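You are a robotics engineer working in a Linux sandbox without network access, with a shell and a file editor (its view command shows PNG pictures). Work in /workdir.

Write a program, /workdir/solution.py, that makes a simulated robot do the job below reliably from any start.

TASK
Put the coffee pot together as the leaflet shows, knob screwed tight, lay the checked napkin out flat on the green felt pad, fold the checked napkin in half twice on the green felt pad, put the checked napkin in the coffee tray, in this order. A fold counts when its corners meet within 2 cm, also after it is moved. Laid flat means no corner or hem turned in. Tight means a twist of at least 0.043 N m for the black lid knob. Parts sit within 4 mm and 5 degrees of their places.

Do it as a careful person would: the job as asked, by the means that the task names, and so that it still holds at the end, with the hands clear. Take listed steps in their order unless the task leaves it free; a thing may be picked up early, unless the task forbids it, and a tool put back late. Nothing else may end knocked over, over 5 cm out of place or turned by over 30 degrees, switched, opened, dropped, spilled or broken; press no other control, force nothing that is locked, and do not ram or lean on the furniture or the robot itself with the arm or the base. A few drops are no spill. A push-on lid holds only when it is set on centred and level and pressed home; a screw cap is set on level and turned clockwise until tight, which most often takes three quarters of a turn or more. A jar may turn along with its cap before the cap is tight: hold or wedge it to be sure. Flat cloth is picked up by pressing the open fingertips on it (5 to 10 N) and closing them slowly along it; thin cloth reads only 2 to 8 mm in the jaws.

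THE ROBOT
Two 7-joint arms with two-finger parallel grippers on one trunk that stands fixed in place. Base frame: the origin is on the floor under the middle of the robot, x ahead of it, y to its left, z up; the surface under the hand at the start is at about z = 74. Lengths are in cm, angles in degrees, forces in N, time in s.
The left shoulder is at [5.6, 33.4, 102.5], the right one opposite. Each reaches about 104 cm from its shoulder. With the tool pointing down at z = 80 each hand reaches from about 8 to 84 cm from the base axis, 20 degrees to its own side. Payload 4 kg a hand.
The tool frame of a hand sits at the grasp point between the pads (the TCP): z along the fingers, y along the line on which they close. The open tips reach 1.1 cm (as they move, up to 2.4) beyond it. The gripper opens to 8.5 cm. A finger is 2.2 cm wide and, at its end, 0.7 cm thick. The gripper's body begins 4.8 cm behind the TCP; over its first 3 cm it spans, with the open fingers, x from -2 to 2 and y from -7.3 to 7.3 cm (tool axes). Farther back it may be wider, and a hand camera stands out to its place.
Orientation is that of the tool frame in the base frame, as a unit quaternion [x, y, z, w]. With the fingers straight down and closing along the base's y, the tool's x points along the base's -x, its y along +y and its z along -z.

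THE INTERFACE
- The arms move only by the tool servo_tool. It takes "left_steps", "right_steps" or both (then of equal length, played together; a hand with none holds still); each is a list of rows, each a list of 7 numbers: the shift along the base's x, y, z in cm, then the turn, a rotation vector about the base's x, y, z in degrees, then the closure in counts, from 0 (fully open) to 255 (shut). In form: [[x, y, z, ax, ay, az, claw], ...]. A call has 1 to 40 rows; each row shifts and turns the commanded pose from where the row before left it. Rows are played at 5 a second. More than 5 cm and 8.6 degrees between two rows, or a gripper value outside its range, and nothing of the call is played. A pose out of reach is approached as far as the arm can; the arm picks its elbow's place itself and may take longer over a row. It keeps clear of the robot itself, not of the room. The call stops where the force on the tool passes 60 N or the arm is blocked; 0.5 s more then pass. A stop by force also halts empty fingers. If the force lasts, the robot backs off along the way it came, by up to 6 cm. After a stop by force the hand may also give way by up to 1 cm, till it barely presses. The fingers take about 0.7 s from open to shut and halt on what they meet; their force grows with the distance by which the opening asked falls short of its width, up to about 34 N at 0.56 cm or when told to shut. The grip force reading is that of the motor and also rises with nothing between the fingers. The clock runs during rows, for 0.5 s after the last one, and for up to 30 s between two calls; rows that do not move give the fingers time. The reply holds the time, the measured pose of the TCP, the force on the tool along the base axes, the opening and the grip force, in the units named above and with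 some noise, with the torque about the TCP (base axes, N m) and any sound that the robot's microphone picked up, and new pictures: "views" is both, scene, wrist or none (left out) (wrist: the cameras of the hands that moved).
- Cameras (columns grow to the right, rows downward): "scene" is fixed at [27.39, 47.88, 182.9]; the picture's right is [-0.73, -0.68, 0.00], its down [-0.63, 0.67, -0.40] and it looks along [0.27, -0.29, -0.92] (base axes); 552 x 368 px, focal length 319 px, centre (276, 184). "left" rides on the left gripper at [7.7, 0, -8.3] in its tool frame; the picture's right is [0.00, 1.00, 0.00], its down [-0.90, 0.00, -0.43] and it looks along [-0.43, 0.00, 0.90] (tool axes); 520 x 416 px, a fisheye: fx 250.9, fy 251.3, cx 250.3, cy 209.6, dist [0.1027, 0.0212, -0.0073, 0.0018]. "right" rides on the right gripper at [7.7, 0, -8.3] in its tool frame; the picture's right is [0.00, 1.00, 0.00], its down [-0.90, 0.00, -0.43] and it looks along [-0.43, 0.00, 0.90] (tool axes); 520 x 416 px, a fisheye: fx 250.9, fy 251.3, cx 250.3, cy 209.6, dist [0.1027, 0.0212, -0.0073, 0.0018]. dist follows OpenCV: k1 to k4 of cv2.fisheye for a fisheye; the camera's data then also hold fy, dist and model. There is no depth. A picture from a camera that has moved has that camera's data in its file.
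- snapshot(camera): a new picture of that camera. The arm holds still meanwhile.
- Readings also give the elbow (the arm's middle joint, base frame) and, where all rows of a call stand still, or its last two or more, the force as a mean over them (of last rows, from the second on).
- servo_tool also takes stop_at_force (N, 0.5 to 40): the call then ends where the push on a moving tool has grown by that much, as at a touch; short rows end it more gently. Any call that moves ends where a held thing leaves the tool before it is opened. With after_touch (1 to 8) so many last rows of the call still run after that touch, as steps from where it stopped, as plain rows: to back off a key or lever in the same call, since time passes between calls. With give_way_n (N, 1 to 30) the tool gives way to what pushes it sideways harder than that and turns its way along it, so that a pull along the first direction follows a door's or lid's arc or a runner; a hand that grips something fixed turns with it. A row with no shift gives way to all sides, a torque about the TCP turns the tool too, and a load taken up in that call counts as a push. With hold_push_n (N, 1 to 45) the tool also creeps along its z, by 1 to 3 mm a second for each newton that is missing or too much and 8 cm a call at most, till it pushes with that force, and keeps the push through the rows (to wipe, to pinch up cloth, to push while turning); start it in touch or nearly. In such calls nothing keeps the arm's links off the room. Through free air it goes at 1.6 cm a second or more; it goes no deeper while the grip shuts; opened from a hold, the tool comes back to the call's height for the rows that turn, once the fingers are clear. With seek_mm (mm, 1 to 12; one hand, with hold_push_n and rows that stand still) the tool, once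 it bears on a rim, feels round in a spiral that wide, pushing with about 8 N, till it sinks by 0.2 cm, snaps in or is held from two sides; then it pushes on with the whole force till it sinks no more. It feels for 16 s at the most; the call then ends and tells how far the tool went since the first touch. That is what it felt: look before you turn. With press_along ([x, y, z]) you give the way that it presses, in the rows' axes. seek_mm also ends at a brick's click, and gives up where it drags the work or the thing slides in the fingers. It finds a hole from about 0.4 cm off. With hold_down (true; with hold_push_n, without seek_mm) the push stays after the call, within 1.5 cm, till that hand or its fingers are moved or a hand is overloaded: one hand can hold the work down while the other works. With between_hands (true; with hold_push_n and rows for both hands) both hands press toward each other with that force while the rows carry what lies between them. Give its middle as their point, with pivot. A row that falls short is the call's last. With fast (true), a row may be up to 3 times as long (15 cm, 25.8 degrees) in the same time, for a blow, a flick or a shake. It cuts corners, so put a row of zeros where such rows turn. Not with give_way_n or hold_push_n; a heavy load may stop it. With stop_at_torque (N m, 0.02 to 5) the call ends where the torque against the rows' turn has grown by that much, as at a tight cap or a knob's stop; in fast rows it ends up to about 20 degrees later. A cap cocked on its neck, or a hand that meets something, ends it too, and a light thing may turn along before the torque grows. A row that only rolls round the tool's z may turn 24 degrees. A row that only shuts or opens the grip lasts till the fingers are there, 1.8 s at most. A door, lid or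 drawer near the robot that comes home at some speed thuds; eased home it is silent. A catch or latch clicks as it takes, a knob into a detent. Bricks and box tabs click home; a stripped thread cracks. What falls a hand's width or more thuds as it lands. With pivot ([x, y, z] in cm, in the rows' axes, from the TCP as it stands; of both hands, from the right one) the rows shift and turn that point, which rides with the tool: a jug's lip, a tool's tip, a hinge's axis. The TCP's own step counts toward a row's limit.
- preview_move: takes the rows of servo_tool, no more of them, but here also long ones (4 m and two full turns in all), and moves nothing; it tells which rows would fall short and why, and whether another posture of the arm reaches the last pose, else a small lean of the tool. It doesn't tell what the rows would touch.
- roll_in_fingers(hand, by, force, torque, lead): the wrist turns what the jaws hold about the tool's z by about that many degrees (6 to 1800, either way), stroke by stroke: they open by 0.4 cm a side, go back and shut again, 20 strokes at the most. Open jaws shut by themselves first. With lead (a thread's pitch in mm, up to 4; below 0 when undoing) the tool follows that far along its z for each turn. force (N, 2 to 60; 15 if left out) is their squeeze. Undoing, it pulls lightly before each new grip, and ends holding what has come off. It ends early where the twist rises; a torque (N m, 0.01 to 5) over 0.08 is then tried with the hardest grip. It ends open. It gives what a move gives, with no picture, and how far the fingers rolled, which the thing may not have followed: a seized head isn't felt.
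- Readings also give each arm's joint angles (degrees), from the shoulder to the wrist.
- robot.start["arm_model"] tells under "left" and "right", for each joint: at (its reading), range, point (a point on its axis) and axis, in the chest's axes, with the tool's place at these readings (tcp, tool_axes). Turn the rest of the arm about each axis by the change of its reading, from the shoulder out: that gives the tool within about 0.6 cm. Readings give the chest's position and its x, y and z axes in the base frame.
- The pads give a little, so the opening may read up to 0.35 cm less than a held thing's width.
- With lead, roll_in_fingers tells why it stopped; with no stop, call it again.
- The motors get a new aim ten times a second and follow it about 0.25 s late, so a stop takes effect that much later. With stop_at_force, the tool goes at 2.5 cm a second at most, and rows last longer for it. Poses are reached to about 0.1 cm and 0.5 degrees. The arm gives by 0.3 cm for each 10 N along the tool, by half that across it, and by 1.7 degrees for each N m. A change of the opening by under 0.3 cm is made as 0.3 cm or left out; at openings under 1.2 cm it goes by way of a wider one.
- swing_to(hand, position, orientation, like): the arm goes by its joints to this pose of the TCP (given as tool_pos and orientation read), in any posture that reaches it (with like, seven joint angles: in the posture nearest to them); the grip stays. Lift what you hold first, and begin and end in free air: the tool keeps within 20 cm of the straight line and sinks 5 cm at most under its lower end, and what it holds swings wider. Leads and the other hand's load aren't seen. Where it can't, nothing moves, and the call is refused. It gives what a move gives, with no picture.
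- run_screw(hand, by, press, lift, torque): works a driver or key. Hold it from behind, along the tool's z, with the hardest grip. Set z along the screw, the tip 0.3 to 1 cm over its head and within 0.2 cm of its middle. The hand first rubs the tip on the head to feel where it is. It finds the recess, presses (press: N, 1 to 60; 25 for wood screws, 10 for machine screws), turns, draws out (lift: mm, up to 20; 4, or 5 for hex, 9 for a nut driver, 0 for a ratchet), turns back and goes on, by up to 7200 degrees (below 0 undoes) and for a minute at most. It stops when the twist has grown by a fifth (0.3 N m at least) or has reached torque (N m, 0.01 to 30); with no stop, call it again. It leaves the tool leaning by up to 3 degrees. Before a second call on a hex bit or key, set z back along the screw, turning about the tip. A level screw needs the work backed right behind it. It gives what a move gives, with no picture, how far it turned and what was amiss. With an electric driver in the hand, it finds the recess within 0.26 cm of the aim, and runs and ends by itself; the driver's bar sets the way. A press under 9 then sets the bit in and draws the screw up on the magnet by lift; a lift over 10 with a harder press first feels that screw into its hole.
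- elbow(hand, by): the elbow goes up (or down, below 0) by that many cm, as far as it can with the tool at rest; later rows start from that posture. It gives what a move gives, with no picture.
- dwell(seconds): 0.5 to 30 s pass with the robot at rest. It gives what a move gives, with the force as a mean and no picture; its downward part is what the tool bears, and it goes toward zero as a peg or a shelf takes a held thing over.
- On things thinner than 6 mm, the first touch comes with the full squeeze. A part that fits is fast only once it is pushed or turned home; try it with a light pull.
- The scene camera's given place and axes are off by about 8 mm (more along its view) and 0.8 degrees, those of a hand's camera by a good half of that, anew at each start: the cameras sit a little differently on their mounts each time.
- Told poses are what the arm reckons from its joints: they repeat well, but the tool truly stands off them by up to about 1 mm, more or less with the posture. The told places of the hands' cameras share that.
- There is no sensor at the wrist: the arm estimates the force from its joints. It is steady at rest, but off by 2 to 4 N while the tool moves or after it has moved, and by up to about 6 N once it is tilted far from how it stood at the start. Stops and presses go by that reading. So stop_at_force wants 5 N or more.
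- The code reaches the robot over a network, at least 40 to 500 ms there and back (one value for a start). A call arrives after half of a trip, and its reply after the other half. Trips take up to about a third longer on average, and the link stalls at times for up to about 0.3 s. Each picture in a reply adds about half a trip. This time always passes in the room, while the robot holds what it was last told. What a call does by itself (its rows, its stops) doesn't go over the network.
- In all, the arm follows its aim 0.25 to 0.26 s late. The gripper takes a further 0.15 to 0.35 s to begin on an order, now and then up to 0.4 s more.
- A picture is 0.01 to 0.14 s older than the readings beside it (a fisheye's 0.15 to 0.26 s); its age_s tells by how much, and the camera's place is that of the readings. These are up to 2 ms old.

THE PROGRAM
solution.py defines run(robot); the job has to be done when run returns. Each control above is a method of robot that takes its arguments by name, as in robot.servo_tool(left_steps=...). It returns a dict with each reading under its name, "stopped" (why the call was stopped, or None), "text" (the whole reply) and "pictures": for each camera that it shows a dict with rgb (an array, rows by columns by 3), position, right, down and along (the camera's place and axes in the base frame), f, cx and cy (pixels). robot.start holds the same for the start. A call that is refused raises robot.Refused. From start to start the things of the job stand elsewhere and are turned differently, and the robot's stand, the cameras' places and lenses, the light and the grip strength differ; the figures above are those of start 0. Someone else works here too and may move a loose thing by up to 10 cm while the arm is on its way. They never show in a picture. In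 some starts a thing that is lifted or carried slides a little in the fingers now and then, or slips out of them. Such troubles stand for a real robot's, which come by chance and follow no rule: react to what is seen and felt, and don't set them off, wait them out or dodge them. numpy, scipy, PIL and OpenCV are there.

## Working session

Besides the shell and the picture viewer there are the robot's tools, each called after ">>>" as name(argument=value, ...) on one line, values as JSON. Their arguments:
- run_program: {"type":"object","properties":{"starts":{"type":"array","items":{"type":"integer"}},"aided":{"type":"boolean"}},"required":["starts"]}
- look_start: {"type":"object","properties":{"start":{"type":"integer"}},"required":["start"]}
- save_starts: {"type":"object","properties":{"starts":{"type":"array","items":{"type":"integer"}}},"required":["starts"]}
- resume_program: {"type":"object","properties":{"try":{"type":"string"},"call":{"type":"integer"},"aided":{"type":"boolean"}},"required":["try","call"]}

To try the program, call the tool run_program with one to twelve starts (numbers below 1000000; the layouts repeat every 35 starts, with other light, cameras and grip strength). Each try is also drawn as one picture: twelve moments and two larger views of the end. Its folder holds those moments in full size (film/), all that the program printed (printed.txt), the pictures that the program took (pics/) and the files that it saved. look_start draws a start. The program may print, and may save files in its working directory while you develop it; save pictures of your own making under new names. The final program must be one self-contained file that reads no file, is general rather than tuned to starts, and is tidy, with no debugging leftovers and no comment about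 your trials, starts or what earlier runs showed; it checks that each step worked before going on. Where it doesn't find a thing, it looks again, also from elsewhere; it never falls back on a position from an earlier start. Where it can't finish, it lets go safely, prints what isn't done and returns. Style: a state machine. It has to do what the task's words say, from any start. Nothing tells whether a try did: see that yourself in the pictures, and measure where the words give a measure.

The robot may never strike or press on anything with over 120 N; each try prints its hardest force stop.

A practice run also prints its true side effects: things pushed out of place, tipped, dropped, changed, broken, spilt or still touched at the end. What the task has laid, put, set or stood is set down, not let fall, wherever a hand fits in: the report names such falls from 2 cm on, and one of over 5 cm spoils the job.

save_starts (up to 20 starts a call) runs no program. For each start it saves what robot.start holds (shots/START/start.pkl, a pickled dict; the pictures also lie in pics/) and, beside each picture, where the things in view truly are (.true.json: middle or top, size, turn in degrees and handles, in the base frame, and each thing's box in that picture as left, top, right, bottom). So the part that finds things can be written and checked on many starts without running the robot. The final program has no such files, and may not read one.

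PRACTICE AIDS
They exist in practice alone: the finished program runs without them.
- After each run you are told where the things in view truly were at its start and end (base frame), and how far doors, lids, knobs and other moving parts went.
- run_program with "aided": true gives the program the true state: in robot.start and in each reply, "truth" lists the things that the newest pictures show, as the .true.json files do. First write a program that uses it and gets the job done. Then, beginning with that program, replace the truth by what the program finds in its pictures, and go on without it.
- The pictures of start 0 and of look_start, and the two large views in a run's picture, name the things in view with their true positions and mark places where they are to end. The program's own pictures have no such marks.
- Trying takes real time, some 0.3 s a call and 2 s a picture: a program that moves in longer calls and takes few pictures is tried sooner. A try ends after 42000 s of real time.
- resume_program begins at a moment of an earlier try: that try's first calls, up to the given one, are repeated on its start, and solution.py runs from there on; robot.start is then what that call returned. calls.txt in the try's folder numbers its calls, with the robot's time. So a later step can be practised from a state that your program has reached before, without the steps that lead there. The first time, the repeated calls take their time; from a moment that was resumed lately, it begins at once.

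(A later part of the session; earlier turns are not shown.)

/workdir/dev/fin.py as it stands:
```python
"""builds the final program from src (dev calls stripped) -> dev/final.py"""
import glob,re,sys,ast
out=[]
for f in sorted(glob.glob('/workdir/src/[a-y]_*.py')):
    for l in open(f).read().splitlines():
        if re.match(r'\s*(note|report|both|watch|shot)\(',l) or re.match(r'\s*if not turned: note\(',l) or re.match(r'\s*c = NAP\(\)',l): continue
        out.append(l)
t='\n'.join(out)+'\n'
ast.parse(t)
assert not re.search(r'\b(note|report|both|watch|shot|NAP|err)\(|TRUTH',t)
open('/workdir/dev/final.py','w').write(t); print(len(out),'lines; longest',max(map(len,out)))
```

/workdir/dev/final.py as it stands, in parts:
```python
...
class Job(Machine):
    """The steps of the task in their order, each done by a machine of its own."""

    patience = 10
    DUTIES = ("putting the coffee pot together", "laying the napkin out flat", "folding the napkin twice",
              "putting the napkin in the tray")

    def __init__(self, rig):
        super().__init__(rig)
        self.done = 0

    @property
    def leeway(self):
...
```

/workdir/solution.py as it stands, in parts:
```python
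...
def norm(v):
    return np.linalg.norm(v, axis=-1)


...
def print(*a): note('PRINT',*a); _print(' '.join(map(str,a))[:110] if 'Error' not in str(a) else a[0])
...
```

>>> resume_program(try="139_start380", call=118, aided=true)

```text
start 380: the program ran to its end; ended at 467 s after 104 calls; force stops 0; side effects: none; picture: runs/143_start380/film.png
truly, at the start (base frame, cm): blue enamel pot middle [73.4, 31.3, 80.0], turned 5.0 degrees; filter chamber middle [51.4, 41.3, 78.0], turned 154.0 degrees; coffee tamper middle [63.2, 49.6, 76.7], turned -164.0 degrees; water sieve middle [66.8, 61.1, 74.9], turned 86.0 degrees; enamel lid middle [51.7, 28.5, 75.5], turned -95.0 degrees; black lid knob middle [73.9, 50.1, 75.1], turned 139.0 degrees; checked napkin middle [54.6, -28.5, 75.8], its own corners [[45.3, -21.2, 74.1], [44.8, -30.8, 74.1], [61.5, -26.8, 75.2], [51.9, -23.1, 74.9]], 21% lying open; green felt pad top [63.0, 5.3, 74.4], turned -90.0 degrees; coffee tray top [86.5, -30.5, 74.5], turned -113.0 degrees
truly, at the end (base frame, cm): blue enamel pot middle [71.9, 30.8, 80.0], turned 5.0 degrees; filter chamber middle [72.3, 30.8, 88.6], turned 139.0 degrees; enamel lid middle [72.3, 30.7, 93.5], turned 96.0 degrees; black lid knob middle [72.3, 30.7, 95.7], turned 45.0 degrees; checked napkin middle [54.6, -28.5, 75.8], its own corners [[45.3, -21.2, 74.1], [44.8, -30.8, 74.1], [61.5, -26.8, 75.2], [51.9, -23.1, 74.9]], 21% lying open; green felt pad top [63.0, 5.3, 74.4], turned -90.0 degrees; coffee tray top [86.5, -30.5, 74.5], turned -113.0 degrees; leaflet middle [95.9, 38.9, 87.3], turned -88.0 degrees
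lean [39. 10.] -165
0.55 [54.8, 30.5, 78.5] 0
True
```

View /tmp/o1.png

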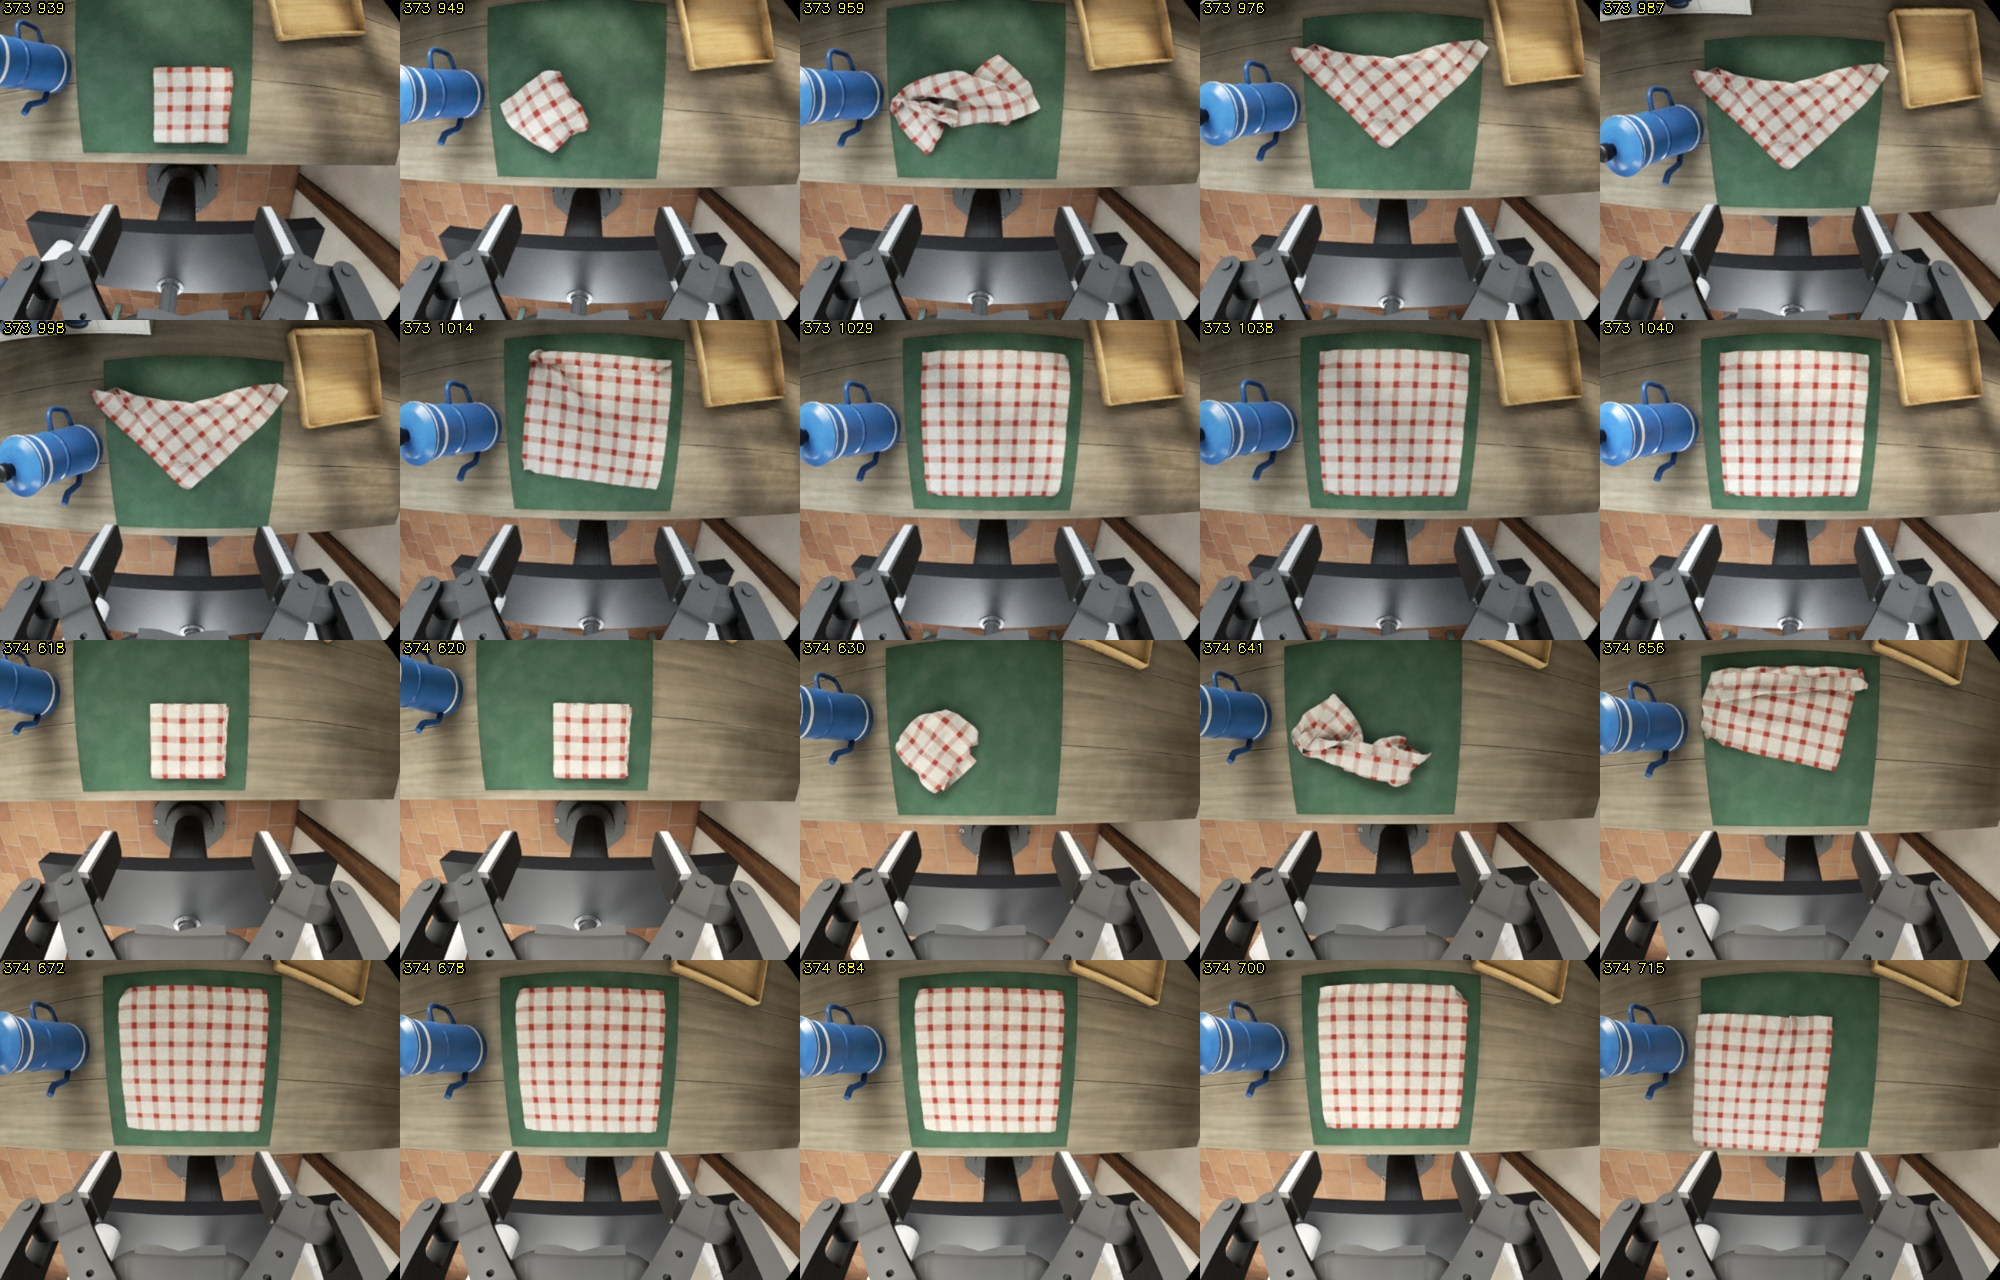

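```bash
cd /workdir; grep -v "#" runs/143_start380/log.txt | cut -c1-160 | head -40; grep -h "TRIAL towed" runs/1[0-2]*/log.txt runs/09*/log.txt | sed 's/.*towed \[[0-9.]*, \([0-9.]*\)\].*/\1/' | sort -n | uniq -c | tr '\n' ' '
```

```text
[223|11] survey pot [72.28 30.56 91.  ] 0.42
[227|14] closer pot [72.27 30.69 91.  ] 0.84
[227|14] survey lid [57.3  31.16 74.  ] 0.77
[227|15] survey knob [73.9  50.03 74.  ] 0.52
[227|16] PRINT lean [39. 10.] -165
[241|29] PRINT 0.55 [54.8, 30.5, 78.5] 0
[248|35] STATE appraise 1
[248|35] STATE pick 1
[255|42] sight lid [57.39 31.09 74.  ] 0.83
[257|45] sight lid [57.3  31.15 74.  ] 0.77
[260|48] gripped lid 0.52 nominal [-0.12  0.05  0.    0.  ] -0.30
[262|50] STATE offer 1
[265|54] below [ 0.05 -0.1   0.  ] 0.55
[265|54] slid -0.27
[265|54] held lid 0.52 nominal [-0.04  0.03  0.05  0.  ]
[265|54] STATE seat 1
[271|63] short 0.03
[273|65] STATE inspect 1
[275|68] inspect lid [ 0.15 -0.06 18.  ] 0.68 ERR [-0.   -0.06  0.05  0.  ]
[275|68] STATE appraise 1
[279|72] stance knob [73.89 50.07 74.  ] [0. 0. 1.] 0.99 [0.99 0.96] 0.96
[279|72] sight knob [73.89 50.07 74.  ] 0.54
[279|72] STATE pick 1
[281|75] sight knob [73.9  50.08 74.  ] 0.55
[284|78] sight knob [73.83 50.05 74.  ] 0.34
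[287|83] gripped knob 2.61 nominal [-0.    0.03  0.05  0.  ] 0.87
[289|84] STATE offer 1
[292|90] below [ 0.08 -0.01  0.  ] 0.65
[292|90] slid -0.06
[292|90] held knob 2.61 nominal [0.06 0.05 0.04 0.  ]
[292|90] STATE start_thread 1
[303|104] short 0.27
[330|176] risen 0.14 0.62 [-0.06 -0.03  1.77]
[332|179] STATE screw 1
[464|398] STATE inspect 1
[466|401] inspect knob [ 0.12 -0.04 20.5 ] 0.46 ERR [ 0.07 -0.04 -0.05  0.  ]
[466|401] PRINT True
[466|401] end
      2 0.23       1 0.24       1 0.26      13 0.27      20 0.28      13 0.29       1 0.3       4 0.31      13 0.32       7 0.33 
```

```bash
cd /workdir && python3 - <<'E'
import sys; sys.path.insert(0,'/workdir/dev'); from ed import *
sub('y_run.py','    patience = 10\n','')
E
python3 dev/fin.py && cp dev/final.py solution.py && cp dev/final.py dev/final_144.py && rm -rf dev/src_bak18 && cp -r src dev/src_bak18 && python3 -c "import solution" ; diff dev/final_139.py solution.py; grep -n "note(\|TRUTH\|open(" solution.py | head; rm -rf __pycache__
```

```text
2239 lines; longest 143
478a479,490
> def fingertips_at(point, axes, gap):
>     """The goal that has the middle between the fingertips over the point, and their edges at its height."""
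>     return Goal(point - tip_length(gap) * axes[:, 2] + np.abs(axes[2, :2]) @ [1.1, 0.5] * UP, axes, gap)
> 
> 
> def stud_goal(foot, axes, back=0.0):
>     """The goal so far back from the lid's stud, which is so short that leaning fingers reach it only with their lower corners."""
>     ahead = unit(axes[:2, 2]) * min(1.75 * norm(axes[:2, 2]), 0.7)
>     goal = fingertips_at(foot + at(ahead, LID.height - LID.grasp.depth), axes, LID.grasp.width)
>     return Goal(goal.pos - back * axes[:, 2], axes, LID.grasp.gap)
> 
> 
1120c1132
<             goal = Goal(tips - tip_length(grasp.width) * axes[:, 2], axes, grasp.gap)
---
>             goal = stud_goal(foot, axes) if part is LID else Goal(tips - tip_length(grasp.width) * axes[:, 2], axes, grasp.gap)
1135c1147
<         holds = [(1, 0), (-1, 0)] if tilt or grasp.radius else [(0, 0), (0, 15), (0, -15)]
---
>         holds = [(1, 0), (-1, 0)] if tilt or grasp.radius else [(0, 0)] + [(0, 15), (0, -15)] * (part is not LID)
1141a1154,1155
>             if part is LID:
>                 goals = [stud_goal(foot, axes, back) for back in (4, 0)]
1513,1517d1526
< def fingertips_at(point, axes, gap):
<     """The goal that has the middle between the fingertips over the point, and their edges at its height."""
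<     return Goal(point - tip_length(gap) * axes[:, 2] + np.abs(axes[2, :2]) @ [1.1, 0.5] * UP, axes, gap)
< 
< 
1930c1939
<     def slide(self, *poses):
---
>     def slide(self, *poses, ahead=0.5):
1933c1942
<             self.shove(poses, {self.rig.right: [0.5, 0]}, 8.4, -90 * (self.folds == 1))
---
>             self.shove(poses, {self.rig.right: [ahead, 0]}, 8.4, -90 * (self.folds == 1))
1974c1983,1986
<         """Turns the piece clockwise, which brings its loose corners to the near right."""
---
>         """Turns the piece clockwise, which brings its loose corners to the near right.
> 
>         The near half tends to lag and buckle, so the hand presses nearer to it, turns too far and comes back.
>         """
1976c1988
<         self.slide([*self.shape.centre, self.shape.yaw + 90], [*middle, 80], [*middle, -2])
---
>         self.slide([*self.shape.centre, self.shape.yaw + 90], [*middle, 80], [*middle, -18], [*middle, 2], ahead=-0.8)
2170d2181
<     patience = 10
```

```bash
cd /workdir && cmp solution.py dev/final_144.py && wc solution.py && python3 -c "import solution; print('ok')" && ls runs | tail -20
```

```text
  2239  13446 112664 solution.py
ok
135_start364
136_start370
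137_start370
138_start370
139_start371
139_start372
139_start373
139_start374
139_start375
139_start376
139_start377
139_start378
139_start379
139_start380
139_start381
139_start382
140_start380
141_start373
142_start373
143_start380
```

```bash
cd /workdir && printf 'def run(robot):\n    print("nothing to do")\n' > solution.py && for r in runs/139_start3*; do echo -n "$r "; tail -1 $r/calls.txt | cut -c1-80; done; for r in runs/134_start3*; do echo -n "$r "; tail -1 $r/calls.txt | cut -c1-80; done; ls -la --time-style=full-iso runs/139_start3*/printed.txt runs/138_start370/printed.txt
```

```text
runs/139_start371 963 2733.6 s swing_to
runs/139_start372 394 1031.1 s servo_tool
runs/139_start373 1929 6259.2 s servo_tool
runs/139_start374 1079 3484.4 s swing_to
runs/139_start375 321 928.6 s swing_to
runs/139_start376 378 903.3 s swing_to
runs/139_start377 441 1120.9 s swing_to
runs/139_start378 384 1009.0 s swing_to
runs/139_start379 323 829.0 s swing_to
runs/139_start380 256 428.8 s servo_tool
runs/139_start381 1122 3348.3 s swing_to
runs/139_start382 391 1063.0 s swing_to
runs/134_start32 349 849.5 s swing_to
runs/134_start33 967 2662.8 s swing_to
runs/134_start34 356 981.0 s swing_to
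runs/134_start362 567 1459.0 s swing_to
runs/134_start363 380 1050.6 s swing_to
runs/134_start364 435 1080.1 s swing_to
runs/134_start365 405 1063.7 s swing_to
runs/134_start366 385 960.6 s swing_to
runs/134_start367 329 780.2 s swing_to
runs/134_start368 614 1847.5 s swing_to
runs/134_start369 463 1209.8 s swing_to
runs/134_start370 799 2147.8 s swing_to
-rw-r--r-- 1 agent agent   0 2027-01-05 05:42:16.095159278 +0000 runs/138_start370/printed.txt
-rw-r--r-- 1 agent agent 691 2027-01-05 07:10:01.487592896 +0000 runs/139_start371/printed.txt
-rw-r--r-- 1 agent agent 138 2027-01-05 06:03:08.451446222 +0000 runs/139_start372/printed.txt
-rw-r--r-- 1 agent agent 880 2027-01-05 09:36:52.839914943 +0000 runs/139_start373/printed.txt
-rw-r--r-- 1 agent agent 206 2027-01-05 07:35:55.303649686 +0000 runs/139_start374/printed.txt
-rw-r--r-- 1 agent agent   0 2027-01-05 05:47:56.775412901 +0000 runs/139_start375/printed.txt
-rw-r--r-- 1 agent agent  92 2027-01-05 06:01:06.677008600 +0000 runs/139_start376/printed.txt
-rw-r--r-- 1 agent agent 183 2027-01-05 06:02:04.927454998 +0000 runs/139_start377/printed.txt
-rw-r--r-- 1 agent agent  92 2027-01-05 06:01:12.887441999 +0000 runs/139_start378/printed.txt
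-rw-r--r-- 1 agent agent   0 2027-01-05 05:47:26.189189425 +0000 runs/139_start379/printed.txt
-rw-r--r-- 1 agent agent 429 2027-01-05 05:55:01.391428421 +0000 runs/139_start380/printed.txt
-rw-r--r-- 1 agent agent 493 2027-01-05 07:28:42.771633878 +0000 runs/139_start381/printed.txt
-rw-r--r-- 1 agent agent   0 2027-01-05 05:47:26.571411797 +0000 runs/139_start382/printed.txt
```

>>> resume_program(try="139_start372", call=1)

```text
start 372: the program ran to its end; ended at 8 s after 0 calls; force stops 0; side effects: none; picture: runs/144_start372/film.png
truly, at the start (base frame, cm): blue enamel pot middle [67.7, 22.2, 80.0], turned 6.0 degrees; filter chamber middle [75.3, 41.7, 78.0], turned -163.0 degrees; coffee tamper middle [61.6, 34.1, 76.7], turned -94.0 degrees; water sieve middle [55.2, 53.0, 74.9], turned -53.0 degrees; enamel lid middle [49.5, 28.7, 75.5], turned 47.0 degrees; black lid knob middle [55.1, 41.5, 75.1], turned 49.0 degrees; checked napkin middle [54.4, -30.7, 76.1], its own corners [[51.5, -20.6, 74.5], [45.9, -26.9, 74.1], [51.7, -31.6, 78.4], [58.1, -24.9, 74.1]], 20% lying open; green felt pad top [63.0, -4.7, 74.4], turned -90.0 degrees; coffee tray top [92.4, -37.0, 74.5], turned -112.0 degrees
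truly, at the end (base frame, cm): blue enamel pot middle [67.7, 22.2, 80.0], turned 6.0 degrees; filter chamber middle [75.3, 41.7, 78.0], turned -163.0 degrees; coffee tamper middle [61.6, 34.1, 76.7], turned -94.0 degrees; water sieve middle [55.2, 53.0, 74.9], turned -53.0 degrees; enamel lid middle [49.5, 28.7, 75.5], turned 47.0 degrees; black lid knob middle [55.1, 41.5, 75.1], turned 49.0 degrees; checked napkin middle [54.4, -30.7, 76.1], its own corners [[51.5, -20.6, 74.5], [45.9, -26.9, 74.1], [51.7, -31.6, 78.4], [58.1, -24.9, 74.1]], 20% lying open; green felt pad top [63.0, -4.7, 74.4], turned -90.0 degrees; coffee tray top [92.4, -37.0, 74.5], turned -112.0 degrees
nothing to do
```

```bash
cd /workdir && cp dev/final_144.py solution.py && cmp solution.py dev/final_144.py
```

```text
(no output)
```

>>> run_program(starts=[383,384,385,386,387,388,389,390,391,392], aided=false)

```text
start 383: the program ran to its end; ended at 1626 s after 546 calls; force stops 0; side effects: none; picture: runs/145_start383/film.png
truly, at the start (base frame, cm): blue enamel pot middle [63.5, 27.0, 80.0], turned -5.0 degrees; filter chamber middle [66.2, 55.3, 78.0], turned 73.0 degrees; coffee tamper middle [58.8, 41.6, 76.7], turned -36.0 degrees; water sieve middle [45.2, 39.5, 74.9], turned -90.0 degrees; enamel lid middle [43.0, 26.6, 75.5], turned -48.0 degrees; black lid knob middle [42.6, 50.2, 75.1], turned -80.0 degrees; checked napkin middle [49.3, -27.2, 76.1], its own corners [[40.2, -18.8, 76.9], [42.9, -26.3, 74.1], [54.1, -25.7, 76.3], [49.6, -19.7, 74.1]], 18% lying open; green felt pad top [58.0, 0.3, 74.4], turned -90.0 degrees; coffee tray top [78.3, -32.8, 74.5], turned -73.0 degrees; coffee tray middle [78.3, -32.8, 75.5], turned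 -73.0 degrees
truly, at the end (base frame, cm): blue enamel pot middle [63.5, 27.0, 80.0], turned -6.0 degrees; filter chamber middle [63.8, 26.9, 88.6], turned 47.0 degrees; enamel lid middle [63.9, 26.9, 93.5], turned 146.0 degrees; black lid knob middle [63.9, 26.9, 95.7], turned 169.0 degrees; checked napkin middle [77.7, -32.1, 74.8], its own corners [[84.7, -24.7, 75.4], [84.2, -24.5, 74.9], [84.6, -24.5, 75.1], [84.8, -24.4, 75.3]], 26% lying open; green felt pad top [58.0, 0.3, 74.4], turned -90.0 degrees; coffee tray top [78.3, -32.8, 74.5], turned -73.0 degrees
lay_by_one: the fingers do not hold the cloth
the corners of the fold do not meet
lay_by_one: the fingers do not hold the cloth
lay_by_two: the fingers do not hold the cloth

start 384: the program ran to its end; ended at 912 s after 365 calls; force stops 0; side effects: none; picture: runs/145_start384/film.png
truly, at the start (base frame, cm): blue enamel pot middle [67.2, 25.7, 80.0], turned -7.0 degrees; filter chamber middle [71.4, 40.4, 78.0], turned 82.0 degrees; coffee tamper middle [71.3, 54.3, 76.7], turned -84.0 degrees; water sieve middle [55.7, 42.3, 74.9], turned -14.0 degrees; enamel lid middle [49.1, 27.1, 75.5], turned -80.0 degrees; black lid knob middle [55.0, 51.6, 75.1], turned 157.0 degrees; checked napkin middle [57.2, -30.5, 75.5], its own corners [[51.2, -20.3, 74.3], [47.4, -27.1, 74.9], [67.2, -37.2, 74.1], [60.8, -26.6, 78.5]], 25% lying open; green felt pad top [63.0, 0.3, 74.4], turned -90.0 degrees; coffee tray top [88.1, -31.0, 74.5], turned -71.0 degrees
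truly, at the end (base frame, cm): blue enamel pot middle [67.2, 25.7, 80.0], turned -7.0 degrees; filter chamber middle [67.5, 25.5, 88.6], turned 57.0 degrees; water sieve middle [67.6, 25.4, 91.9], turned -105.0 degrees; enamel lid middle [67.6, 25.5, 93.5], turned 134.0 degrees; black lid knob middle [67.6, 25.5, 95.7], turned 52.0 degrees; checked napkin middle [88.6, -30.8, 74.8], its own corners [[93.6, -22.6, 75.5], [93.8, -22.1, 75.0], [93.8, -22.0, 74.9], [93.6, -22.1, 74.8]], 26% lying open; green felt pad top [63.0, 0.3, 74.4], turned -90.0 degrees; coffee tray top [88.1, -31.0, 74.5], turned -71.0 degrees
lay_by_two: no clear way for the left hand
lay_by_two: the fingers do not hold the cloth

start 385: the program ran to its end; ended at 2390 s after 837 calls; force stops 0; side effects: none; picture: runs/145_start385/film.png
truly, at the start (base frame, cm): blue enamel pot middle [68.5, 41.0, 80.0], turned 4.0 degrees; filter chamber middle [67.9, 66.3, 78.0], turned -10.0 degrees; coffee tamper middle [57.4, 54.8, 76.7], turned -101.0 degrees; water sieve middle [46.2, 59.4, 74.9], turned 87.0 degrees; enamel lid middle [40.1, 39.5, 75.5], turned -43.0 degrees; black lid knob middle [46.9, 68.3, 75.1], turned 116.0 degrees; checked napkin middle [49.2, -12.9, 75.8], its own corners [[43.3, -4.1, 74.1], [40.6, -12.7, 74.6], [50.3, -15.0, 79.6], [51.6, -5.1, 74.1]], 20% lying open; green felt pad top [58.0, 15.3, 74.4], turned -90.0 degrees; coffee tray top [84.9, -15.4, 74.5], turned -112.0 degrees
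truly, at the end (base frame, cm): blue enamel pot middle [68.5, 41.0, 80.0], turned 4.0 degrees; filter chamber middle [69.0, 41.1, 88.6], turned 2.0 degrees; water sieve middle [69.1, 41.0, 91.9], turned -2.0 degrees; enamel lid middle [69.2, 40.9, 93.5], turned 125.0 degrees; black lid knob middle [69.2, 40.9, 95.7], turned 3.0 degrees; checked napkin middle [84.9, -15.4, 74.8], its own corners [[94.1, -12.3, 76.1], [94.7, -12.1, 75.2], [94.6, -11.8, 75.3], [94.4, -11.9, 74.6]], 27% lying open; green felt pad top [58.0, 15.3, 74.4], turned -90.0 degrees; coffee tray top [84.9, -15.4, 74.5], turned -112.0 degrees
pick: the filter chamber is not where it was
the napkin does not lie folded in the tray
lay_by_two: the fingers do not hold the cloth
lay_by_two: the fingers do not hold the cloth
the corners of the fold do not meet
lay_by_two: the fingers do not hold the cloth

start 386: the program ran to its end; ended at 2190 s after 766 calls; force stops 0; side effects: none; picture: runs/145_start386/film.png
truly, at the start (base frame, cm): blue enamel pot middle [65.6, 41.9, 80.0], turned -3.0 degrees; filter chamber middle [72.8, 59.4, 78.0], turned 3.0 degrees; coffee tamper middle [58.7, 53.6, 76.7], turned -78.0 degrees; water sieve middle [44.7, 63.5, 74.9], turned 30.0 degrees; enamel lid middle [44.8, 42.1, 75.5], turned -172.0 degrees; black lid knob middle [55.6, 72.8, 75.1], turned -65.0 degrees; checked napkin middle [49.9, -21.1, 75.7], its own corners [[43.6, -12.6, 74.4], [40.6, -18.7, 75.1], [61.1, -23.3, 74.1], [53.5, -15.2, 74.1]], 23% lying open; green felt pad top [58.0, 15.3, 74.4], turned -90.0 degrees; coffee tray top [83.2, -15.6, 74.5], turned -86.0 degrees
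truly, at the end (base frame, cm): blue enamel pot middle [65.6, 41.9, 80.0], turned -3.0 degrees; filter chamber middle [65.8, 41.8, 88.6], turned 7.0 degrees; water sieve middle [65.8, 41.9, 91.9], turned -63.0 degrees; enamel lid middle [65.9, 41.9, 93.5], turned -46.0 degrees; black lid knob middle [65.9, 41.9, 95.7], turned -174.0 degrees; checked napkin middle [84.6, -16.4, 74.8], its own corners [[90.4, -8.8, 75.8], [90.6, -8.6, 75.9], [90.6, -7.9, 75.3], [90.5, -8.1, 75.1]], 26% lying open; green felt pad top [58.0, 15.3, 74.4], turned -90.0 degrees; coffee tray top [83.2, -15.6, 74.5], turned -86.0 degrees
pick: the water sieve is not where it was
lay_by_two: the fingers do not hold the cloth
lay_by_two: the fingers do not hold the cloth
lay_by_two: the fingers do not hold the cloth
lay_by_two: the fingers do not hold the cloth
a corner has slipped from the jaws
lay_by_two: the fingers do not hold the cloth
the corners of the fold do not meet

start 387: the program ran to its end; ended at 1265 s after 484 calls; force stops 0; side effects: none; picture: runs/145_start387/film.png
truly, at the start (base frame, cm): blue enamel pot middle [73.8, 36.0, 80.0], turned 4.0 degrees; filter chamber middle [73.4, 59.9, 78.0], turned 114.0 degrees; coffee tamper middle [58.1, 40.0, 76.7], turned -81.0 degrees; water sieve middle [55.2, 61.4, 74.9], turned -57.0 degrees; enamel lid middle [46.5, 34.7, 75.5], turned 156.0 degrees; black lid knob middle [70.5, 48.4, 75.1], turned -158.0 degrees; checked napkin middle [56.4, -25.2, 75.9], its own corners [[50.4, -14.8, 74.1], [46.7, -23.6, 74.9], [62.7, -26.1, 75.9], [57.3, -21.1, 74.4]], 20% lying open; green felt pad top [63.0, 10.3, 74.4], turned -90.0 degrees; coffee tray top [82.4, -24.2, 74.5], turned -65.0 degrees
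truly, at the end (base frame, cm): blue enamel pot middle [71.9, 35.4, 80.0], turned 1.0 degrees; filter chamber middle [72.3, 35.5, 88.6], turned 134.0 degrees; water sieve middle [72.3, 35.4, 91.9], turned -97.0 degrees; enamel lid middle [72.5, 35.4, 93.5], turned -30.0 degrees; black lid knob middle [72.5, 35.4, 95.7], turned 55.0 degrees; checked napkin middle [83.6, -24.0, 74.8], its own corners [[93.1, -26.6, 75.3], [93.7, -25.9, 74.7], [93.8, -25.9, 74.8], [93.6, -26.3, 74.9]], 26% lying open; green felt pad top [63.0, 10.3, 74.4], turned -90.0 degrees; coffee tray top [82.4, -24.2, 74.5], turned -65.0 degrees
lay_by_two: the fingers do not hold the cloth
the napkin does not lie as it should after 1 folds

start 388: the program ran to its end; ended at 1290 s after 451 calls; force stops 0; side effects: none; picture: runs/145_start388/film.png
truly, at the start (base frame, cm): blue enamel pot middle [65.5, 25.6, 80.0], turned 5.0 degrees; filter chamber middle [74.2, 49.6, 78.0], turned -169.0 degrees; coffee tamper middle [51.0, 38.2, 76.7], turned -113.0 degrees; water sieve middle [55.7, 50.9, 74.9], turned -74.0 degrees; enamel lid middle [47.4, 23.9, 75.5], turned 102.0 degrees; black lid knob middle [43.2, 39.4, 75.1], turned 148.0 degrees; checked napkin middle [47.8, -29.4, 75.9], its own corners [[45.2, -19.9, 74.1], [38.5, -26.3, 74.2], [52.6, -30.5, 77.5], [50.9, -24.6, 74.7]], 19% lying open; green felt pad top [58.0, 0.3, 74.4], turned -90.0 degrees; coffee tray top [77.7, -37.0, 74.5], turned -113.0 degrees
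truly, at the end (base frame, cm): blue enamel pot middle [65.5, 25.6, 80.0], turned 4.0 degrees; filter chamber middle [65.9, 25.5, 88.6], turned -124.0 degrees; enamel lid middle [66.0, 25.5, 93.5], turned 39.0 degrees; black lid knob middle [66.0, 25.5, 95.7], turned 53.0 degrees; checked napkin middle [76.9, -35.2, 74.8], its own corners [[86.7, -31.9, 74.7], [85.9, -30.7, 74.6], [85.9, -30.8, 74.8], [87.0, -31.3, 74.6]], 27% lying open; green felt pad top [58.0, 0.3, 74.4], turned -90.0 degrees; coffee tray top [77.7, -37.0, 74.5], turned -113.0 degrees; coffee tray middle [77.7, -37.0, 75.5], turned -113.0 degrees
pick: the filter chamber is not where it was
lay_by_two: the fingers do not hold the cloth
lay_by_two: the fingers do not hold the cloth
lay_by_two: the fingers do not hold the cloth
lay_by_two: the fingers do not hold the cloth
lay_by_two: the fingers do not hold the cloth
lay_by_two: the fingers do not hold the cloth

start 389: the program ran to its end; ended at 916 s after 354 calls; force stops 0; side effects: none; picture: runs/145_start389/film.png
truly, at the start (base frame, cm): blue enamel pot middle [62.9, 25.7, 80.0], turned 3.0 degrees; filter chamber middle [74.4, 39.5, 78.0], turned -179.0 degrees; coffee tamper middle [64.3, 53.5, 76.7], turned -34.0 degrees; water sieve middle [44.0, 41.1, 74.9], turned 82.0 degrees; enamel lid middle [44.2, 28.9, 75.5], turned -4.0 degrees; black lid knob middle [60.3, 38.9, 75.1], turned -51.0 degrees; checked napkin middle [48.8, -38.3, 75.7], its own corners [[39.8, -28.1, 77.2], [38.9, -34.6, 75.0], [57.0, -41.7, 74.1], [51.0, -33.8, 74.7]], 25% lying open; green felt pad top [58.0, 0.3, 74.4], turned -90.0 degrees; coffee tray top [80.2, -31.1, 74.5], turned -54.0 degrees
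truly, at the end (base frame, cm): blue enamel pot middle [62.9, 25.7, 80.0], turned 3.0 degrees; filter chamber middle [63.1, 25.7, 88.6], turned 153.0 degrees; enamel lid middle [63.2, 25.7, 93.5], turned 127.0 degrees; black lid knob middle [63.2, 25.7, 95.7], turned 158.0 degrees; checked napkin middle [80.4, -31.5, 74.8], its own corners [[90.7, -31.4, 74.7], [90.4, -31.1, 74.8], [89.9, -31.6, 75.3], [90.9, -31.6, 74.6]], 27% lying open; green felt pad top [58.0, 0.3, 74.4], turned -90.0 degrees; coffee tray top [80.2, -31.1, 74.5], turned -54.0 degrees

start 390: the program ran to its end; ended at 1234 s after 438 calls; force stops 0; side effects: none; picture: runs/145_start390/film.png
truly, at the start (base frame, cm): blue enamel pot middle [67.5, 29.8, 80.0], turned 24.0 degrees; filter chamber middle [75.0, 46.5, 78.0], turned 94.0 degrees; coffee tamper middle [61.5, 45.4, 76.7], turned 124.0 degrees; water sieve middle [51.8, 60.1, 74.9], turned -166.0 degrees; enamel lid middle [47.2, 35.0, 75.5], turned -18.0 degrees; black lid knob middle [51.9, 47.5, 75.1], turned -37.0 degrees; checked napkin middle [56.9, -21.4, 75.5], its own corners [[49.5, -11.1, 74.5], [47.5, -18.6, 75.4], [66.1, -27.6, 74.1], [58.1, -14.6, 75.8]], 24% lying open; green felt pad top [63.0, 5.3, 74.4], turned -90.0 degrees; coffee tray top [89.7, -28.6, 74.5], turned -68.0 degrees
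truly, at the end (base frame, cm): blue enamel pot middle [67.6, 29.9, 80.0], turned 23.0 degrees; filter chamber middle [67.8, 29.9, 88.6], turned 76.0 degrees; water sieve middle [68.0, 29.8, 91.9], turned 69.0 degrees; enamel lid middle [68.1, 29.8, 93.5], turned 151.0 degrees; black lid knob middle [68.1, 29.8, 95.7], turned -129.0 degrees; checked napkin middle [90.4, -28.8, 74.8], its own corners [[95.0, -20.2, 75.3], [95.7, -20.3, 75.9], [95.5, -20.3, 76.2], [95.2, -20.3, 74.6]], 26% lying open; green felt pad top [63.0, 5.3, 74.4], turned -90.0 degrees; coffee tray top [89.7, -28.6, 74.5], turned -68.0 degrees
lay_by_two: the fingers do not hold the cloth
lay_by_two: the fingers do not hold the cloth

start 391: the program ran to its end; ended at 822 s after 329 calls; force stops 0; side effects: none; picture: runs/145_start391/film.png
truly, at the start (base frame, cm): blue enamel pot middle [65.7, 30.9, 80.0], turned -23.0 degrees; filter chamber middle [64.2, 56.2, 78.0], turned -9.0 degrees; coffee tamper middle [59.9, 45.7, 76.7], turned 90.0 degrees; water sieve middle [45.4, 42.1, 74.9], turned -94.0 degrees; enamel lid middle [45.1, 28.4, 75.5], turned -84.0 degrees; black lid knob middle [46.5, 54.9, 75.1], turned 83.0 degrees; checked napkin middle [48.2, -25.6, 76.1], its own corners [[44.6, -15.5, 74.1], [42.4, -24.4, 76.1], [49.9, -27.5, 78.4], [50.7, -18.9, 75.2]], 19% lying open; green felt pad top [58.0, 5.3, 74.4], turned -90.0 degrees; coffee tray top [82.0, -27.7, 74.5], turned -59.0 degrees
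truly, at the end (base frame, cm): blue enamel pot middle [65.7, 31.0, 80.0], turned -21.0 degrees; filter chamber middle [66.0, 30.7, 88.6], turned -38.0 degrees; water sieve middle [65.9, 30.8, 91.9], turned 116.0 degrees; enamel lid middle [65.8, 30.9, 93.5], turned 133.0 degrees; black lid knob middle [65.8, 30.9, 95.7], turned 10.0 degrees; checked napkin middle [83.4, -27.3, 74.8], its own corners [[93.3, -30.5, 74.6], [93.2, -30.5, 74.7], [93.3, -30.2, 74.8], [92.2, -30.9, 75.5]], 26% lying open; green felt pad top [58.0, 5.3, 74.4], turned -90.0 degrees; coffee tray top [82.0, -27.7, 74.5], turned -59.0 degrees

start 392: the program ran to its end; ended at 847 s after 313 calls; force stops 0; side effects: none; picture: runs/145_start392/film.png
truly, at the start (base frame, cm): blue enamel pot middle [68.4, 40.0, 80.0], turned -3.0 degrees; filter chamber middle [67.9, 52.7, 78.0], turned -81.0 degrees; coffee tamper middle [50.1, 54.6, 76.7], turned 36.0 degrees; water sieve middle [50.0, 67.5, 74.9], turned 104.0 degrees; enamel lid middle [46.3, 39.4, 75.5], turned -94.0 degrees; black lid knob middle [62.7, 63.2, 75.1], turned 28.0 degrees; checked napkin middle [48.9, -18.4, 76.1], its own corners [[41.9, -8.6, 74.1], [40.3, -19.7, 74.1], [50.7, -18.5, 80.0], [50.6, -11.0, 74.1]], 20% lying open; green felt pad top [58.0, 15.3, 74.4], turned -90.0 degrees; coffee tray top [75.4, -18.1, 74.5], turned -87.0 degrees
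truly, at the end (base frame, cm): blue enamel pot middle [68.5, 40.0, 80.0], turned -5.0 degrees; filter chamber middle [68.7, 39.9, 88.6], turned -94.0 degrees; water sieve middle [68.8, 39.9, 91.9], turned 32.0 degrees; enamel lid middle [68.7, 39.8, 93.5], turned 116.0 degrees; black lid knob middle [68.7, 39.8, 95.7], turned -71.0 degrees; checked napkin middle [74.9, -17.6, 74.8], its own corners [[81.8, -10.1, 74.7], [82.3, -10.9, 74.8], [82.7, -10.5, 74.7], [82.2, -10.2, 74.7]], 27% lying open; green felt pad top [58.0, 15.3, 74.4], turned -90.0 degrees; coffee tray top [75.4, -18.1, 74.5], turned -87.0 degrees; coffee tray middle [75.4, -18.1, 75.5], turned -87.0 degrees
```

```bash
cd /workdir && cmp solution.py dev/final_144.py && cat > /tmp/judge145.py <<'E'
import numpy as np, itertools
R={
383:((63.5,27.0),(63.5,27.0,-6),[(63.8,26.9,88.6),None,(63.9,26.9,93.5),(63.9,26.9,95.7)],(77.7,-32.1),(78.3,-32.8),[[84.7,-24.7,75.4],[84.2,-24.5,74.9],[84.6,-24.5,75.1],[84.8,-24.4,75.3]]),
384:((67.2,25.7),(67.2,25.7,-7),[(67.5,25.5,88.6),(67.6,25.4,91.9),(67.6,25.5,93.5),(67.6,25.5,95.7)],(88.6,-30.8),(88.1,-31.0),[[93.6,-22.6,75.5],[93.8,-22.1,75.0],[93.8,-22.0,74.9],[93.6,-22.1,74.8]]),
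385:((68.5,41.0),(68.5,41.0,4),[(69.0,41.1,88.6),(69.1,41.0,91.9),(69.2,40.9,93.5),(69.2,40.9,95.7)],(84.9,-15.4),(84.9,-15.4),[[94.1,-12.3,76.1],[94.7,-12.1,75.2],[94.6,-11.8,75.3],[94.4,-11.9,74.6]]),
386:((65.6,41.9),(65.6,41.9,-3),[(65.8,41.8,88.6),(65.8,41.9,91.9),(65.9,41.9,93.5),(65.9,41.9,95.7)],(84.6,-16.4),(83.2,-15.6),[[90.4,-8.8,75.8],[90.6,-8.6,75.9],[90.6,-7.9,75.3],[90.5,-8.1,75.1]]),
387:((73.8,36.0),(71.9,35.4,1),[(72.3,35.5,88.6),(72.3,35.4,91.9),(72.5,35.4,93.5),(72.5,35.4,95.7)],(83.6,-24.0),(82.4,-24.2),[[93.1,-26.6,75.3],[93.7,-25.9,74.7],[93.8,-25.9,74.8],[93.6,-26.3,74.9]]),
388:((65.5,25.6),(65.5,25.6,4),[(65.9,25.5,88.6),None,(66.0,25.5,93.5),(66.0,25.5,95.7)],(76.9,-35.2),(77.7,-37.0),[[86.7,-31.9,74.7],[85.9,-30.7,74.6],[85.9,-30.8,74.8],[87.0,-31.3,74.6]]),
389:((62.9,25.7),(62.9,25.7,3),[(63.1,25.7,88.6),None,(63.2,25.7,93.5),(63.2,25.7,95.7)],(80.4,-31.5),(80.2,-31.1),[[90.7,-31.4,74.7],[90.4,-31.1,74.8],[89.9,-31.6,75.3],[90.9,-31.6,74.6]]),
390:((67.5,29.8),(67.6,29.9,23),[(67.8,29.9,88.6),(68.0,29.8,91.9),(68.1,29.8,93.5),(68.1,29.8,95.7)],(90.4,-28.8),(89.7,-28.6),[[95.0,-20.2,75.3],[95.7,-20.3,75.9],[95.5,-20.3,76.2],[95.2,-20.3,74.6]]),
391:((65.7,30.9),(65.7,31.0,-21),[(66.0,30.7,88.6),(65.9,30.8,91.9),(65.8,30.9,93.5),(65.8,30.9,95.7)],(83.4,-27.3),(82.0,-27.7),[[93.3,-30.5,74.6],[93.2,-30.5,74.7],[93.3,-30.2,74.8],[92.2,-30.9,75.5]]),
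392:((68.4,40.0),(68.5,40.0,-5),[(68.7,39.9,88.6),(68.8,39.9,91.9),(68.7,39.8,93.5),(68.7,39.8,95.7)],(74.9,-17.6),(75.4,-18.1),[[81.8,-10.1,74.7],[82.3,-10.9,74.8],[82.7,-10.5,74.7],[82.2,-10.2,74.7]]),
}
for s,(p0,p,parts,nm,tr,c) in R.items():
    a=np.radians(p[2]); ax=np.array(p[:2])+.3*np.array([np.cos(a),np.sin(a)])
    off=[None if q is None else round(float(np.hypot(*(np.array(q[:2])-ax))),2) for q in parts]
    c=np.array(c); m=max(np.linalg.norm(u-v) for u,v in itertools.combinations(c,2))
    print(s,'pot moved %.1f'%np.hypot(p[0]-p0[0],p[1]-p0[1]),'parts off axis',off,'corners %.2f'%m,'napkin off tray middle %.1f'%np.hypot(nm[0]-tr[0],nm[1]-tr[1]))
E
python3 /tmp/judge145.py; ls runs/145_start385 runs/145_start385/film; python3 -c "
from PIL import Image
print(Image.open('/workdir/runs/145_start385/film.png').size)"; grep -n -i -E "open\(|imwrite|\.save\(|pickle|truth|start [0-9]|trial|debug" solution.py | head
```

```text
383 pot moved 0.0 parts off axis [0.07, None, 0.12, 0.12] corners 0.73 napkin off tray middle 0.9
384 pot moved 0.0 parts off axis [0.16, 0.28, 0.19, 0.19] corners 0.87 napkin off tray middle 0.5
385 pot moved 0.0 parts off axis [0.22, 0.3, 0.42, 0.42] corners 1.58 napkin off tray middle 0.0
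386 pot moved 0.0 parts off axis [0.13, 0.1, 0.02, 0.02] corners 1.05 napkin off tray middle 1.6
387 pot moved 2.0 parts off axis [0.14, 0.1, 0.3, 0.3] corners 1.11 napkin off tray middle 1.2
388 pot moved 0.0 parts off axis [0.16, None, 0.23, 0.23] corners 1.45 napkin off tray middle 2.0
389 pot moved 0.0 parts off axis [0.1, None, 0.02, 0.02] corners 1.22 napkin off tray middle 0.4
390 pot moved 0.1 parts off axis [0.14, 0.25, 0.31, 0.31] corners 1.63 napkin off tray middle 0.7
391 pot moved 0.1 parts off axis [0.19, 0.12, 0.18, 0.18] corners 1.48 napkin off tray middle 1.5
392 pot moved 0.1 parts off axis [0.12, 0.07, 0.2, 0.2] corners 0.98 napkin off tray middle 0.7
runs/145_start385:
calls.txt
film
film.png
pics
printed.txt
solution.py

runs/145_start385/film:
00_0s.png
01_64s.png
02_120s.png
03_199s.png
04_329s.png
05_511s.png
06_836s.png
07_1039s.png
08_1288s.png
09_1591s.png
10_1965s.png
11_2390s.png
(1280, 1000)
409:            trial = np.concatenate([rows_between(arm, now[arm], then[arm], 4) for arm in paths])
410:            count = int(4 * max(norm(trial[:, :3]).max() / step, norm(trial[:, 3:6]).max() / min(3 * step, 8))) + 1
```

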